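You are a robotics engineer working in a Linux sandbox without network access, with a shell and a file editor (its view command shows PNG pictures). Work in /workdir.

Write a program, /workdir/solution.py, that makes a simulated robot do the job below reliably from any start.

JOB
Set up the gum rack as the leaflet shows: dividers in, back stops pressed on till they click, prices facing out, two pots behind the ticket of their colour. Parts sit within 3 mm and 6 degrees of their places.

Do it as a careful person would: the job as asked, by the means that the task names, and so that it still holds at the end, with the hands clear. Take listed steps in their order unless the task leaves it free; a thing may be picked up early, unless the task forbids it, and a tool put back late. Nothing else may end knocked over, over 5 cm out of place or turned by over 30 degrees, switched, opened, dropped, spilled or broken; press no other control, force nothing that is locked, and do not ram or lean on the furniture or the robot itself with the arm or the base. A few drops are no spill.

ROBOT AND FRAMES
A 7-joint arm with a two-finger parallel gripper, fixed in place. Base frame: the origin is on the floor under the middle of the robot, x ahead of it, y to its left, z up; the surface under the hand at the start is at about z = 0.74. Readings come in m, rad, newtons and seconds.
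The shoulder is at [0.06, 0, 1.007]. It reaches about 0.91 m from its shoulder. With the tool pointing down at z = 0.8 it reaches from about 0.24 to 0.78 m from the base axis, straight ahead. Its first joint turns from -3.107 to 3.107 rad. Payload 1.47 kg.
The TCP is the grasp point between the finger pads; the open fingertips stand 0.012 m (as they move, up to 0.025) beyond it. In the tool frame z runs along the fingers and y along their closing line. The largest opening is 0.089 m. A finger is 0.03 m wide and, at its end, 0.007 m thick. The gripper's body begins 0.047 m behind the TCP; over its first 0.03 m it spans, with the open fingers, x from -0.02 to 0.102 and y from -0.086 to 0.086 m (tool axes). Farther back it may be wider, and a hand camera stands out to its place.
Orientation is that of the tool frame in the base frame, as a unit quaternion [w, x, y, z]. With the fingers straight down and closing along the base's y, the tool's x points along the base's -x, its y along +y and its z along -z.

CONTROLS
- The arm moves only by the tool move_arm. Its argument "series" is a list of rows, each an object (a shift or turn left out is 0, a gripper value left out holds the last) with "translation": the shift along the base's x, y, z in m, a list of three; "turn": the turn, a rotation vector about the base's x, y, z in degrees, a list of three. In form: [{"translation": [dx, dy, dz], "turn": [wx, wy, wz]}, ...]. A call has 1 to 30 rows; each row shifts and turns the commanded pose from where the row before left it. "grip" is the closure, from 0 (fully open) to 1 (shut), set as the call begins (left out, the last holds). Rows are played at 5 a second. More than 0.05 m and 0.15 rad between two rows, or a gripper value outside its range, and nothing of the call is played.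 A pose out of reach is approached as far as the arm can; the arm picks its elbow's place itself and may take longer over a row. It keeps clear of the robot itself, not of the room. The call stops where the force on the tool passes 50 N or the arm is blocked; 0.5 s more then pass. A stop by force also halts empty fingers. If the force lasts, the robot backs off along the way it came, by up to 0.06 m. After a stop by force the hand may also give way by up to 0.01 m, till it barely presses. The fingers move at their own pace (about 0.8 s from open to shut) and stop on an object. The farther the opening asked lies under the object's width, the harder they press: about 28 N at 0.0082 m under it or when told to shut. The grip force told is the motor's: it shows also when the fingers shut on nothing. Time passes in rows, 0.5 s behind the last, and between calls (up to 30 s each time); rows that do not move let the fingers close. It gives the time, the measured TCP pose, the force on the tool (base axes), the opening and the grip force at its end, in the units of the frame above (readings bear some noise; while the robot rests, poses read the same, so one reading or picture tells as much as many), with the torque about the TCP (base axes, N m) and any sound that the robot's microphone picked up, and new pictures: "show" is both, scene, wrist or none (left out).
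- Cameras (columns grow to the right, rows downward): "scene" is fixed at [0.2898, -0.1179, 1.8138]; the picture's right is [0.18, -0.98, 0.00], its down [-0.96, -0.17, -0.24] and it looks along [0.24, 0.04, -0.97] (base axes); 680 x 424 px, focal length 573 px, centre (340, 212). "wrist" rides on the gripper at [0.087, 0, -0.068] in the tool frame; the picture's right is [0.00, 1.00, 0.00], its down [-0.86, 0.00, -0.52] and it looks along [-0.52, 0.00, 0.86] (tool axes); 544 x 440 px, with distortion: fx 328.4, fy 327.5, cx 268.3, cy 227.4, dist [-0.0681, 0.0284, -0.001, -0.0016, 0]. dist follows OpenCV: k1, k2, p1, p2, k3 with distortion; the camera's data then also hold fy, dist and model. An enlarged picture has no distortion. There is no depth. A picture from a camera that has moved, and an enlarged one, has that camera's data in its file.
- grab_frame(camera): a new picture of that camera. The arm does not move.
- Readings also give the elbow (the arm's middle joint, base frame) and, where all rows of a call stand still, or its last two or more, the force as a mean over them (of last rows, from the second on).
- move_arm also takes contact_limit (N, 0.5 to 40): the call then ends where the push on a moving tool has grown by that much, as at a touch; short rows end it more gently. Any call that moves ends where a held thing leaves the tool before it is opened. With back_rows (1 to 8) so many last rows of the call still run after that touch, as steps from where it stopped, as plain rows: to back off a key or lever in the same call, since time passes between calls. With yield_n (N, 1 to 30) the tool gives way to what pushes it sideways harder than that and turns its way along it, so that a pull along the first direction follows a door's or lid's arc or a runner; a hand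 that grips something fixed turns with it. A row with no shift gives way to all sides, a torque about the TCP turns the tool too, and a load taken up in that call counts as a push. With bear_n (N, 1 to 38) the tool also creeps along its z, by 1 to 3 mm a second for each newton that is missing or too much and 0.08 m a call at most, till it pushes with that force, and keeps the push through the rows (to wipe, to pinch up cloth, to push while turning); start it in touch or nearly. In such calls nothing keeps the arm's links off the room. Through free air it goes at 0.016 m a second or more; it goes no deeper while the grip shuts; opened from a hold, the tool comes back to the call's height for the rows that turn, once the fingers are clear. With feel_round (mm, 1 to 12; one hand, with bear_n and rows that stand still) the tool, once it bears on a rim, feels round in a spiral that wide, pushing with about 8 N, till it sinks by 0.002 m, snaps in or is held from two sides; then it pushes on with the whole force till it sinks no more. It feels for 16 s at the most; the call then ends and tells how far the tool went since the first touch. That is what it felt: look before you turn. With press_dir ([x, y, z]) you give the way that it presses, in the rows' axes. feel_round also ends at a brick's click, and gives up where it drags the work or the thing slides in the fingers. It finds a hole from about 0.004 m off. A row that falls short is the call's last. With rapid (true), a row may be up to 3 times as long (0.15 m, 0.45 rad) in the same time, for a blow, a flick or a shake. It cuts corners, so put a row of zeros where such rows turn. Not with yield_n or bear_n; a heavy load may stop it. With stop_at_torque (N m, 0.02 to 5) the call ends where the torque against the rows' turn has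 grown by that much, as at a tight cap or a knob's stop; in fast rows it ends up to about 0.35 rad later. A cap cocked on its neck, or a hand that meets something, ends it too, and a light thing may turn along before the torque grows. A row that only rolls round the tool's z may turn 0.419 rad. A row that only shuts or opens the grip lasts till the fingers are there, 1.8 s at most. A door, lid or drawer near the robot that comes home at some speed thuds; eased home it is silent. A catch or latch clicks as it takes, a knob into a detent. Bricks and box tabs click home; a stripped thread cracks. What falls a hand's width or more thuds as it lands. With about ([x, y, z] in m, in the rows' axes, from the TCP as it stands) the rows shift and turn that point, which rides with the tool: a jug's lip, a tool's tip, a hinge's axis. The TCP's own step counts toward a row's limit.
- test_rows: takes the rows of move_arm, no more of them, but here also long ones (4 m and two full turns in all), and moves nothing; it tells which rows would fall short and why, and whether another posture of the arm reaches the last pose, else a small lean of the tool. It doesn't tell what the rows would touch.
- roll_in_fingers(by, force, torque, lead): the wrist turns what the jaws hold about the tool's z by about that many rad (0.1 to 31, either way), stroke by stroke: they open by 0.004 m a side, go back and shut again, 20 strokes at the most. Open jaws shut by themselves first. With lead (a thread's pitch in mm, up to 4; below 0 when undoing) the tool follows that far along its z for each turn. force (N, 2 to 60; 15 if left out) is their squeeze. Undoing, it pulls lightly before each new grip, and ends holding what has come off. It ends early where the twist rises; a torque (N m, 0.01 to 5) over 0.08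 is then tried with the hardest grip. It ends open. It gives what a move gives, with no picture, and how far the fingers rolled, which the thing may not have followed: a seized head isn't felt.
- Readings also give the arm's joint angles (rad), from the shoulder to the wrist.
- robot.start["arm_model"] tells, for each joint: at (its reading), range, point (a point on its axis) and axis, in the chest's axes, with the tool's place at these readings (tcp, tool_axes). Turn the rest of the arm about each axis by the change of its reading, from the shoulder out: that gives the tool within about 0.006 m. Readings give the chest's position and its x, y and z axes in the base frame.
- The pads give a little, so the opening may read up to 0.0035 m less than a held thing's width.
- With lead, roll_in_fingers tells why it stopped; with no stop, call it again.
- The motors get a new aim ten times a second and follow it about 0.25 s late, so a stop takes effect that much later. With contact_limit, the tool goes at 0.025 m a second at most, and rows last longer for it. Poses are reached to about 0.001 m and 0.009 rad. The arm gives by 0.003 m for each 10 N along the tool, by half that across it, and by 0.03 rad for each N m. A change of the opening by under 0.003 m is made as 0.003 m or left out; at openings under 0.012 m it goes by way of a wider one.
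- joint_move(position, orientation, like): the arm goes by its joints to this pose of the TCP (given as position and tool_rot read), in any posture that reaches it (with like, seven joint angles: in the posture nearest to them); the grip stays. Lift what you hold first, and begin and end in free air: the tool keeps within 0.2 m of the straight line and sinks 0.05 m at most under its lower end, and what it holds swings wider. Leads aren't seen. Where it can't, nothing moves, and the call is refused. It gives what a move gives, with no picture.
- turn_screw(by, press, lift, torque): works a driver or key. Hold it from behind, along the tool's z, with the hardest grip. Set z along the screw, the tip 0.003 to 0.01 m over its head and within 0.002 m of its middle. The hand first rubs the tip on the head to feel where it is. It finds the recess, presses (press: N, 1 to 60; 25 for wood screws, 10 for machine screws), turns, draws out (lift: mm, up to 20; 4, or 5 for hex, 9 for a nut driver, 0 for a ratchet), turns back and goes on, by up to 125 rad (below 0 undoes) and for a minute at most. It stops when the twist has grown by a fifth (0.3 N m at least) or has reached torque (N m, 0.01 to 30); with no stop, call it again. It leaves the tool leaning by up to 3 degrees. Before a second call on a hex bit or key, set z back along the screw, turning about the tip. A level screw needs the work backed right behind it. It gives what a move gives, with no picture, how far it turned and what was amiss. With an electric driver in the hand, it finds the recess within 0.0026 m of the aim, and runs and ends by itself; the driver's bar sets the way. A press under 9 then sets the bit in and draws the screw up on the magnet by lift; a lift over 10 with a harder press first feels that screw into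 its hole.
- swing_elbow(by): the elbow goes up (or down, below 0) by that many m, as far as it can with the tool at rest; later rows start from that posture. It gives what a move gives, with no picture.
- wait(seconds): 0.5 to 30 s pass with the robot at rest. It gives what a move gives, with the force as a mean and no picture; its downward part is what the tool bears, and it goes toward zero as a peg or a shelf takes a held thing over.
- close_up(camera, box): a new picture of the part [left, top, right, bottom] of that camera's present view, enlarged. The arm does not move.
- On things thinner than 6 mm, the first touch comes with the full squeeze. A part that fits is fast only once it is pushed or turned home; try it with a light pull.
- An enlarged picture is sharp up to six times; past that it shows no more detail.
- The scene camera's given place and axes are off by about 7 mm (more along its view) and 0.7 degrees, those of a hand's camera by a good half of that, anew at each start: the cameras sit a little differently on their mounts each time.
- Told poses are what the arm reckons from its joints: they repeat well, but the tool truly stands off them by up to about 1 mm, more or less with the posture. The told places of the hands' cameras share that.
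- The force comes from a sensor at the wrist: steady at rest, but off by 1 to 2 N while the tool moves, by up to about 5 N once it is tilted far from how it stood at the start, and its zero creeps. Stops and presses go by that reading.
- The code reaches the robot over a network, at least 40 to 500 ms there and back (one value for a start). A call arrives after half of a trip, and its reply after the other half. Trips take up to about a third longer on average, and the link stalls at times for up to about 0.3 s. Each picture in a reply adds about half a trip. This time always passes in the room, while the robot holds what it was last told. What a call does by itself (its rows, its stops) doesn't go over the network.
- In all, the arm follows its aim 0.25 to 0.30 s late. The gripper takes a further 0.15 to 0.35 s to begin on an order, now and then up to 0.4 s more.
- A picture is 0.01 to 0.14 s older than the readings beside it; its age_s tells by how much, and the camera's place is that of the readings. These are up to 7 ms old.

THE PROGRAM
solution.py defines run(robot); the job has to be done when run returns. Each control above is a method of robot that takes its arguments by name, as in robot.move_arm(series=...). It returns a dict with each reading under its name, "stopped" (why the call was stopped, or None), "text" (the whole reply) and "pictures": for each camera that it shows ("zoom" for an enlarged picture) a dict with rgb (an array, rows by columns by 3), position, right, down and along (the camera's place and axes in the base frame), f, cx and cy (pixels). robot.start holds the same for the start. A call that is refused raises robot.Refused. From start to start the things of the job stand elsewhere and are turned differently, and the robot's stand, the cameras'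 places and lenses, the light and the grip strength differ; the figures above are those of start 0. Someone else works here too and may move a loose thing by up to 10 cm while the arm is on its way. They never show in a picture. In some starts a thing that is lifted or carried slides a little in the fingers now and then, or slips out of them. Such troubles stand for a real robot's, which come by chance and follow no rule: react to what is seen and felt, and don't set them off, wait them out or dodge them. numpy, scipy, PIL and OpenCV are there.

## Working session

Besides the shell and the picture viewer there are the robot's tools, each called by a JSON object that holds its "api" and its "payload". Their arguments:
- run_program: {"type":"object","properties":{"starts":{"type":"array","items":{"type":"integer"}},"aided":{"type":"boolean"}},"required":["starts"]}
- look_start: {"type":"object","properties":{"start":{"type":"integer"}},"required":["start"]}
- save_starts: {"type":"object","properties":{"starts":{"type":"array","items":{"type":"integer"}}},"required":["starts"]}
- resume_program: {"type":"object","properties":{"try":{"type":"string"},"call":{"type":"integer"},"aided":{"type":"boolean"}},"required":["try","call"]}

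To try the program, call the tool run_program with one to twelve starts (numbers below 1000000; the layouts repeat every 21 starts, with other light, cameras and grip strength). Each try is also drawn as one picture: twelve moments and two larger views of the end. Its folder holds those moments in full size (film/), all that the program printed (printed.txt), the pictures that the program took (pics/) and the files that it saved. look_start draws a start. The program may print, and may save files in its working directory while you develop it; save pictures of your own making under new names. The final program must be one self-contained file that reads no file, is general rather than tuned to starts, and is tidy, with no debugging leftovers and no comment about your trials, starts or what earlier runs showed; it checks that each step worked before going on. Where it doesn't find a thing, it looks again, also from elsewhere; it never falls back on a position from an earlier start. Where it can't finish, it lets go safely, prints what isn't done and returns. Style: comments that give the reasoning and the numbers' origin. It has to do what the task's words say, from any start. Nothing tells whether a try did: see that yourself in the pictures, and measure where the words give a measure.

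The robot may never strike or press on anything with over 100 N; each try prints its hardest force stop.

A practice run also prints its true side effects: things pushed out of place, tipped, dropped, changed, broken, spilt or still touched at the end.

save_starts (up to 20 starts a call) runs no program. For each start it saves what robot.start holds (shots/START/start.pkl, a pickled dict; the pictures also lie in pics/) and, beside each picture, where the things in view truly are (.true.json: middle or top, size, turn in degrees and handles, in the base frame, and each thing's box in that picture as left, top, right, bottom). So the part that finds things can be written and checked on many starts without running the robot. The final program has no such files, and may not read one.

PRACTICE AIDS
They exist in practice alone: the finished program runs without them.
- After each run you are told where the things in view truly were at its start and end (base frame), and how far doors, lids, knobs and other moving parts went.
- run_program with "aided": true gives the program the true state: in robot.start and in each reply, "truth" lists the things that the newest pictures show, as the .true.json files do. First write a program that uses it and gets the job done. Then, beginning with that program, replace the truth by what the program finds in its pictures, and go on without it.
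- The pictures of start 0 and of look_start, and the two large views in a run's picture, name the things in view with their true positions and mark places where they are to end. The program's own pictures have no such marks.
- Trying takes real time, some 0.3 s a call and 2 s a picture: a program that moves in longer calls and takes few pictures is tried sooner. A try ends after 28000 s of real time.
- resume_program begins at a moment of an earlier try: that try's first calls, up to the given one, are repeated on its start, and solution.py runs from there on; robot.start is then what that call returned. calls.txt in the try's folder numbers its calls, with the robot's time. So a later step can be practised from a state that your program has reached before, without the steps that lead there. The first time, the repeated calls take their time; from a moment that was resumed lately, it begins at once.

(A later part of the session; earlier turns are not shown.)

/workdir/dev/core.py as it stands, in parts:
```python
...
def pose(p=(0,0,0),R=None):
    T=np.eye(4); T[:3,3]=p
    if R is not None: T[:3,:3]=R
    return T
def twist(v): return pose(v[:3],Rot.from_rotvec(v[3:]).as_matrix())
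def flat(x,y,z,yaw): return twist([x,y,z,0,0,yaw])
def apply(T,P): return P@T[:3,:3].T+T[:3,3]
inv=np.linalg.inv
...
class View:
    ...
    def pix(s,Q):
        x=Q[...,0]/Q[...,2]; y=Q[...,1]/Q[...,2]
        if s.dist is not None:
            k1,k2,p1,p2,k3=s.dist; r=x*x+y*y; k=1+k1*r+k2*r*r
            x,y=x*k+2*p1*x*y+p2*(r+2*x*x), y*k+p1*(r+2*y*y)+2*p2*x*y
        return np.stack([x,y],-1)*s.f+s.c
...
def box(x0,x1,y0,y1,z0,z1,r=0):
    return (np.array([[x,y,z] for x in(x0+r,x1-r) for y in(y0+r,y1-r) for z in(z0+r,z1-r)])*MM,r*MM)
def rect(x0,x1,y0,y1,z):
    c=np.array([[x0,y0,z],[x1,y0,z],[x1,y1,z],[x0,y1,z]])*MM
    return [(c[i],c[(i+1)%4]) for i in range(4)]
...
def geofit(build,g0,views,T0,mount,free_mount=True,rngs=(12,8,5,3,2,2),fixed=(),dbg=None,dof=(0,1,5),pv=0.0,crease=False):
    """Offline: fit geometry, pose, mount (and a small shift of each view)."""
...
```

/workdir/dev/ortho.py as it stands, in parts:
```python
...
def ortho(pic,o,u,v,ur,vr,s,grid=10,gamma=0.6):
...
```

View /tmp/m.png

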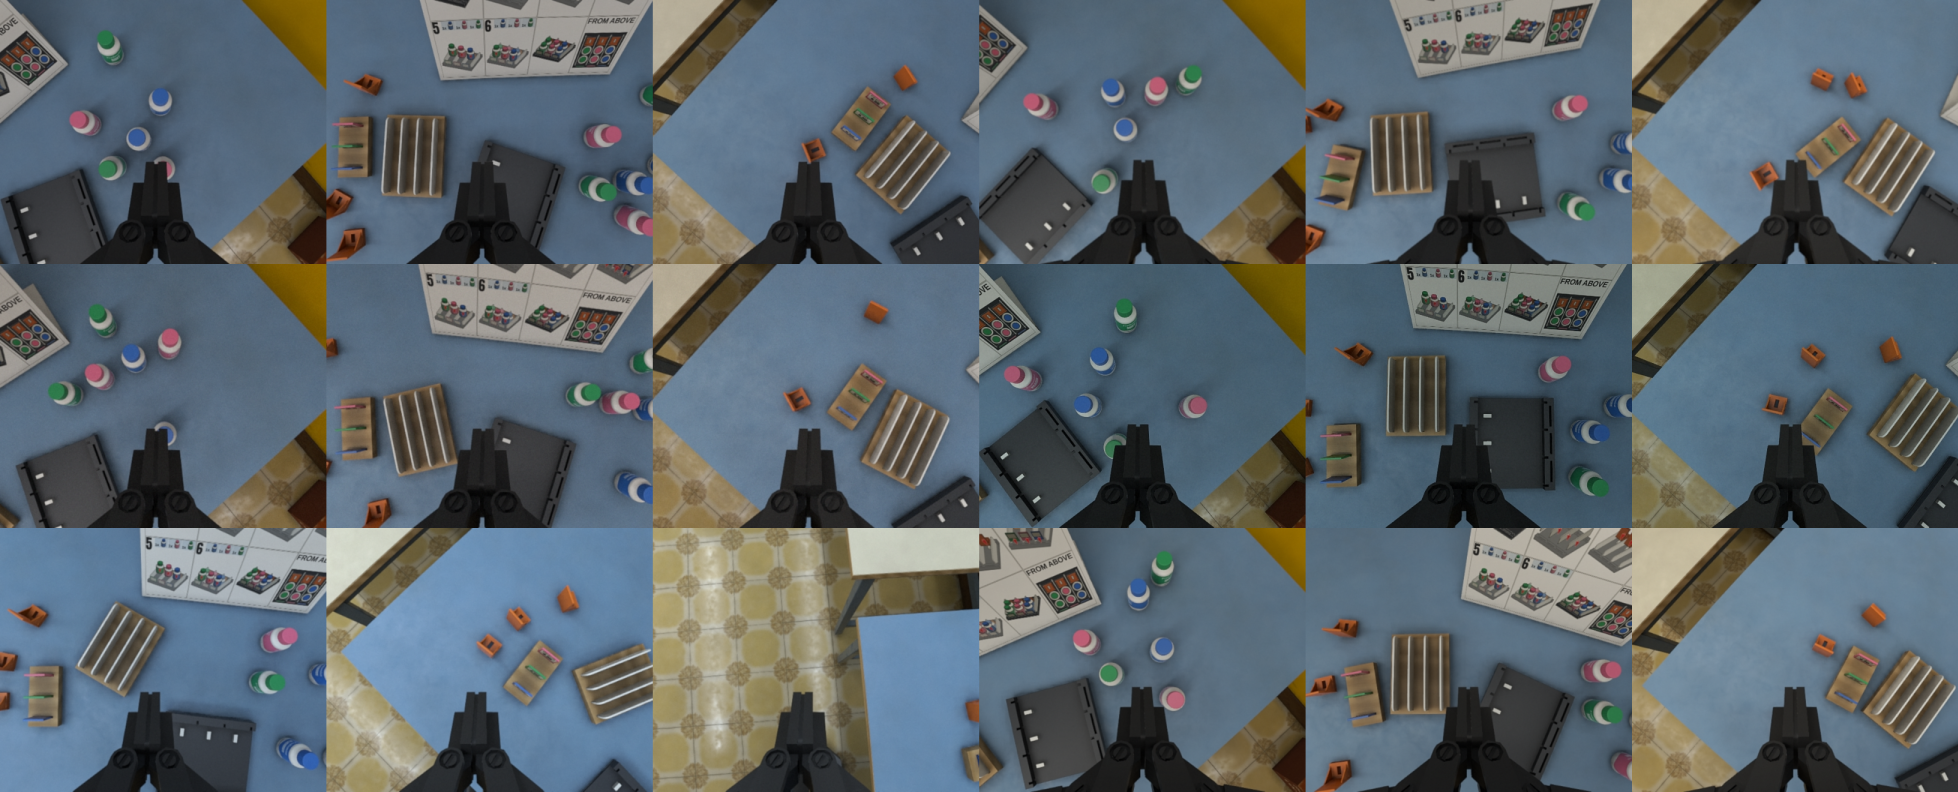

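```bash
cd /workdir/dev && export OMP_NUM_THREADS=1 OPENBLAS_NUM_THREADS=1; cat > chk.py <<'EOF'
from core import *
import glob
from ortho import ortho
def build(g):
    globals().update(g)
    sol=[box(-W,W,-L,L,0,zf),box(-W,W,-L,yf,zf,H),box(-W,W,yb,L,zf,H)]+[box(i*P-sw,i*P+sw,s0,s1,zf,sz) for i in(-1,0,1)]
    m=[]
    for i in(-1,0,1): m+=rect(i*P-tw,i*P+tw,t0,t1,H)
    for i in(-1.5,-.5,.5,1.5):
        a=rect(i*P-nw,i*P+nw,n0,yf,H); b=rect(i*P-nw,i*P+nw,yb,n1,H); m+=[a[0],a[1],a[3],b[1],b[2],b[3]]
    return sol,m
g={'W': 103.9, 'L': 96.45, 'zf': 10.0, 'H': 24.1, 'yf': -72.7, 'yb': 77.6, 'P': 62.0, 'sw': 3.95, 's0': 46.6, 's1': 64.45, 'sz': 18.0, 'tw': 23.7, 't0': -90.1, 't1': -84.95, 'nw': 2.6, 'n0': -81.3, 'n1': 86.25}
import io,contextlib
ims=[]
for f in sorted(glob.glob('../runs/007*/S.pkl')):
    S,TR=pickle.load(open(f,'rb')); O=[]
    for k,s in S.items():
        R=Rot.from_quat(np.roll(s['rot'],-1)).as_matrix(); O.append(R.T@(s['pic']['position']-s['pos'])*1e3)
    d=[t for k,t in TR.items() if k[0]=='lane deck'][0]
    V=[View(S[f'deck{i}']['pic']) for i in range(3)]
    with contextlib.redirect_stdout(io.StringIO()):
        _,T,m=geofit(build,g,V,flat(*d['centre'][:2],.74,np.radians(d['yaw'])),np.zeros(6),rngs=(16,12,8,5,3,2),fixed=tuple(g),pv=0.2)
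    s=S['closed']; R=Rot.from_quat(np.roll(s['rot'],-1)).as_matrix(); K=inv(pose(s['pos'],R))@View(s['pic']).told@twist(m)
    print(f[8:19],'told off',np.round(np.mean(O,0),1),'sd',np.round(np.std(O,0),2),'mount',np.round(m*1e3,1),'cam',np.round(K[:3,3]*1e3,1),'deck err',np.round((T[:3,3]-d['centre'])[:2]*1e3,1),S['open']['w'],s['w'])
    p=dict(s['pic'],position=K[:3,3],right=K[:3,0],down=K[:3,1],along=K[:3,2])
    ims.append(ortho(p,[0.015,0,0],[0,1,0],[0,0,1],(-14,14),(-8,30),7,gamma=0.45,grid=5))
cv2.imwrite('/tmp/m.png',np.hstack(ims))
EOF
python3 chk.py
```

```text
007_start21 told off [ 86.3   0.3 -67.9] sd [0.72 0.7  0.32] mount [ 2.7 -0.5 -1.8  2.8  4.   1.3] cam [ 86.9   2.4 -68.7] deck err [ 0.5 -0.7] 0.0883 0.0
007_start22 told off [ 87.2   0.1 -67.7] sd [0.84 0.86 0.39] mount [ 2.6 -2.9  0.7 -1.2 -2.2 -2.3] cam [ 89.5   3.4 -65.8] deck err [ 2.7 -0.4] 0.0883 0.0
007_start23 told off [ 86.    0.1 -68.1] sd [0.82 0.67 0.25] mount [ 6.4 -3.6 -7.2 -4.1  5.4  1.2] cam [ 92.2   5.9 -72.1] deck err [-1.1 -1. ] 0.0887 0.0
007_start25 told off [ 86.9   0.3 -67.6] sd [0.61 0.79 0.24] mount [-1.9 -0.8 -6.5 -2.5  2.4 -1.8] cam [ 90.9  -1.1 -72.8] deck err [ 1.  -0.1] 0.0888 0.0
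007_start26 told off [ 86.5  -0.3 -68. ] sd [0.55 0.65 0.24] mount [ 1.2  0.7 -2.1  7.2  1.7 -2.7] cam [ 87.7   0.5 -70.2] deck err [0.1 1.9] 0.0884 0.0
007_start28 told off [ 86.8  -0.3 -67.7] sd [0.66 0.53 0.16] mount [-1.   0.9 -7.4  5.2  4.3  3.4] cam [ 90.8  -1.  -74.5] deck err [-0.5  0.5] 0.0887 0.0
007_start29 told off [ 86.7  -0.6 -68. ] sd [0.91 0.68 0.31] mount [ 2.8  2.6 -3.7 -0.9 -3.  -3. ] cam [ 87.6   2.3 -72.3] deck err [-0.6  1.5] 0.0889 0.0
007_start30 told off [ 86.3   0.4 -67.9] sd [0.71 0.53 0.45] mount [ 1.9  1.6  2.1  3.9 -2.2 -3. ] cam [ 82.9   2.2 -66.6] deck err [ 0.4 -0.5] 0.0889 0.0
007_start31 told off [ 86.1  -0.1 -68.1] sd [0.49 0.75 0.32] mount [-2.7  2.   6.2  9.1  1.2  1.3] cam [ 81.4  -3.7 -63.6] deck err [-1.4 -0.8] 0.0887 0.0
```

View /tmp/m.png

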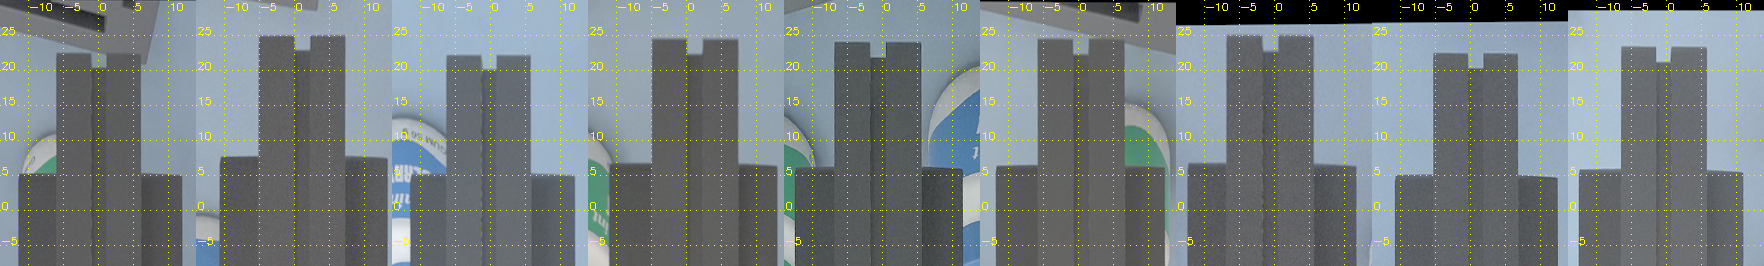

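```bash
cd /workdir/dev && export OMP_NUM_THREADS=1 OPENBLAS_NUM_THREADS=1; cat > chk2.py <<'EOF'
from core import *
import glob
A=[];B=[];RR=[]
fs=sorted(glob.glob('../runs/007*/S.pkl'))[:4]+['../runs/005_start3/S.pkl']
for f in fs:
    S=pickle.load(open(f,'rb')); S=S[0] if isinstance(S,tuple) else S
    for k,s in S.items():
        R=Rot.from_quat(np.roll(s['rot'],-1)).as_matrix(); RR.append(R.T@View(s['pic']).told[:3,:3])
Rm=Rot.from_matrix(RR).mean(); print(Rm.as_matrix().round(4)); Rm=Rm.as_matrix()
for f in fs:
    S=pickle.load(open(f,'rb')); S=S[0] if isinstance(S,tuple) else S
    print(f); seen=set()
    for k,s in S.items():
        if tuple(s['pos']) in seen: continue
        seen.add(tuple(s['pos']))
        R=View(s['pic']).told[:3,:3]@Rm.T
        R2=Rot.from_quat(np.roll(s['rot'],-1)).as_matrix()
        d=s['pic']['position']-s['pos']-R@np.array([86.7,0,-67.9])*1e-3
        print('  ',k,np.round(s['pos'],2),np.round(np.degrees(np.arctan2(R[1,0],R[0,0]))),np.round(d*1e3,1),np.round(Rot.from_matrix(R@R2.T).as_rotvec()*1e3,1))
EOF
python3 chk2.py | (head -28; echo ...; tail -18)
```

```text
[[ 1.000e-04 -8.561e-01 -5.168e-01]
 [ 1.000e+00  2.000e-04 -1.000e-04]
 [ 2.000e-04 -5.168e-01  8.561e-01]]
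../runs/007_start21/S.pkl
   sv-40 [ 0.44 -0.32  1.1 ] -40.0 [-0.1 -1.3 -0. ] [ 0.8  0.2 -1.7]
   sv0 [0.56 0.   1.1 ] -0.0 [-0.1 -1.1  0.3] [ 1.6 -2.1 -1.1]
   sv40 [0.44 0.32 1.1 ] 40.0 [-0.  -0.9 -0.3] [1.8 0.2 0.3]
   deck0 [ 0.52 -0.06  0.95] -7.0 [-0.4 -0.6 -0. ] [ 0.1 -1.6  0.3]
   deck1 [ 0.47 -0.09  0.89] -117.0 [ 0.2 -0.9  0.1] [-0.  -1.5  1.2]
   deck2 [ 0.48 -0.02  0.89] 103.0 [-0.2 -0.9  0. ] [ 2.  -1.3 -0.1]
   closed [ 0.56 -0.06  0.95] 83.0 [-0.5 -1.1 -0.5] [ 0.1 -0.5 -1.1]
   open [ 0.56 -0.06  0.95] 83.0 [-0.2 -1.1 -0.2] [-0.1 -0.8 -0.4]
../runs/007_start22/S.pkl
   sv-40 [ 0.44 -0.32  1.1 ] -40.0 [ 1.   0.1 -0.3] [ 0.2 -0.2  1.5]
   sv0 [0.56 0.   1.1 ] -0.0 [1.6 0.4 0.2] [-0.9 -0.7  0.5]
   sv40 [0.44 0.32 1.1 ] 40.0 [ 1.6  0.4 -0. ] [-0.4 -1.   3. ]
   deck0 [ 0.49 -0.08  0.95] -11.0 [1.3 0.4 0.1] [-0.9 -1.2  2.2]
   deck1 [ 0.44 -0.11  0.89] -121.0 [ 1.4  0.9 -0. ] [-0.3 -1.3  2.6]
   deck2 [ 0.46 -0.04  0.89] 99.0 [1.3 0.1 0.2] [-1.   0.1  1.9]
   closed [ 0.55 -0.1   0.95] 79.0 [1.3 0.4 0.1] [-1.  -2.5  2.7]
   open [ 0.55 -0.1   0.95] 79.0 [1.4 0.2 0.2] [-0.8 -0.1  1.4]
../runs/007_start23/S.pkl
   sv-40 [ 0.44 -0.32  1.1 ] -40.0 [-1.2 -0.4  0.1] [ 0.3  0.9 -3.1]
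   sv0 [0.56 0.   1.1 ] -0.0 [-0.9 -0.4  0.1] [1.4 1.6 0.2]
   sv40 [0.44 0.32 1.1 ] 40.0 [-1.  -0.8 -0.3] [ 0.8  1.3 -1.4]
   deck0 [ 0.28 -0.34  0.95] -58.0 [-1.3  0.   0.2] [0.4 1.  0.1]
   deck1 [ 0.22 -0.32  0.89] -167.0 [-1.2 -0.8 -0.4] [0.4 1.5 0.8]
   deck2 [ 0.28 -0.28  0.89] 52.0 [-1.4 -0.4  0.1] [ 0.8  1.6 -2.4]
...
```

```bash
cd /workdir/dev && export OMP_NUM_THREADS=1 OPENBLAS_NUM_THREADS=1; cat > col.py <<'EOF'
from core import *
import glob,collections
D=collections.defaultdict(list)
for f in sorted(glob.glob('../runs/007*/S.pkl')):
    S,TR=pickle.load(open(f,'rb')); tb=[]
    for k,s in S.items():
        if k in('closed','open'): continue
        v=View(s['pic']); K=inv(v.told); im=cv2.blur(v.rgb,(3,3)); hsv=cv2.cvtColor(im,cv2.COLOR_RGB2HSV)
        m=(hsv[...,0]>92)&(hsv[...,0]<118)&(hsv[...,1]>55)&(hsv[...,1]<150); tab=np.median(im[m],0); tb.append(tab)
        gain=np.array([100,130,160])/tab
        for (n,c),t in TR.items():
            T=flat(c[0],c[1],.74,np.radians(t['yaw']))
            pts={'deck':[('dark',[0,0,10]),('dark',[60,-30,10]),('dark',[0,88,24])],'pot':[(n.split()[0],[0,0,80])],'stop':[('orange',[0,-18,30])],'divider':[('wood',[17,0,22])]}.get(n.split()[-1],[])
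            for nm,p in pts:
                Q=apply(K@T,np.array(p)*1e-3); u=v.pix(Q)
                if Q[2]>0 and 5<u[0]<539 and 5<u[1]<260:
                    c_=im[int(u[1]),int(u[0])]*gain; D[nm].append(cv2.cvtColor(np.float32([[c_/255]]),cv2.COLOR_RGB2HSV)[0,0])
        x=cv2.cvtColor(np.float32(im*gain/255),cv2.COLOR_RGB2HSV)[m]; D['table']+=list(x[::200])
    print(f[8:19],np.round(np.median(tb,0)),np.round(np.ptp(tb,axis=0)))
for k,v in D.items(): print(k,len(v),[np.round(np.percentile(np.array(v)[:,i],[3,15,50,85,97]),2 if i else 0).tolist() for i in range(3)])
EOF
python3 col.py
```

```text
007_start21 [ 84. 106. 128.] [10. 14. 16.]
007_start22 [ 88. 106. 126.] [12. 15. 18.]
007_start23 [ 91. 122. 152.] [22. 29. 34.]
007_start25 [ 89. 110. 128.] [16. 20. 24.]
007_start26 [ 72.  95. 112.] [11. 14. 18.]
007_start28 [ 90. 110. 126.] [19. 24. 28.]
007_start29 [ 95. 120. 148.] [10. 14. 16.]
007_start30 [ 92. 120. 150.] [28. 39. 44.]
007_start31 [112. 142. 168.] [12. 12. 13.]
mint 14 [[146.0, 146.0, 146.0, 148.0, 149.0], [0.6, 0.63, 0.65, 0.67, 0.68], [0.56, 0.59, 0.59, 0.61, 0.63]]
peach 22 [[336.0, 337.0, 339.0, 339.0, 340.0], [0.46, 0.46, 0.48, 0.48, 0.5], [0.77, 0.8, 0.83, 0.85, 0.87]]
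blueberry 15 [[217.0, 217.0, 218.0, 218.0, 219.0], [0.65, 0.66, 0.69, 0.71, 0.72], [0.77, 0.78, 0.79, 0.8, 0.83]]
table 36358 [[208.0, 209.0, 210.0, 211.0, 213.0], [0.3, 0.35, 0.37, 0.39, 0.4], [0.31, 0.52, 0.63, 0.68, 0.72]]
wood 35 [[33.0, 34.0, 36.0, 168.0, 211.0], [0.02, 0.06, 0.31, 0.36, 0.4], [0.24, 0.31, 0.34, 0.42, 0.75]]
orange 17 [[16.0, 19.0, 20.0, 23.0, 23.0], [0.53, 0.6, 0.67, 0.76, 0.79], [0.37, 0.46, 0.55, 0.68, 0.73]]
dark 62 [[201.0, 207.0, 212.0, 217.0, 221.0], [0.11, 0.13, 0.15, 0.16, 0.18], [0.24, 0.26, 0.29, 0.32, 0.35]]
```

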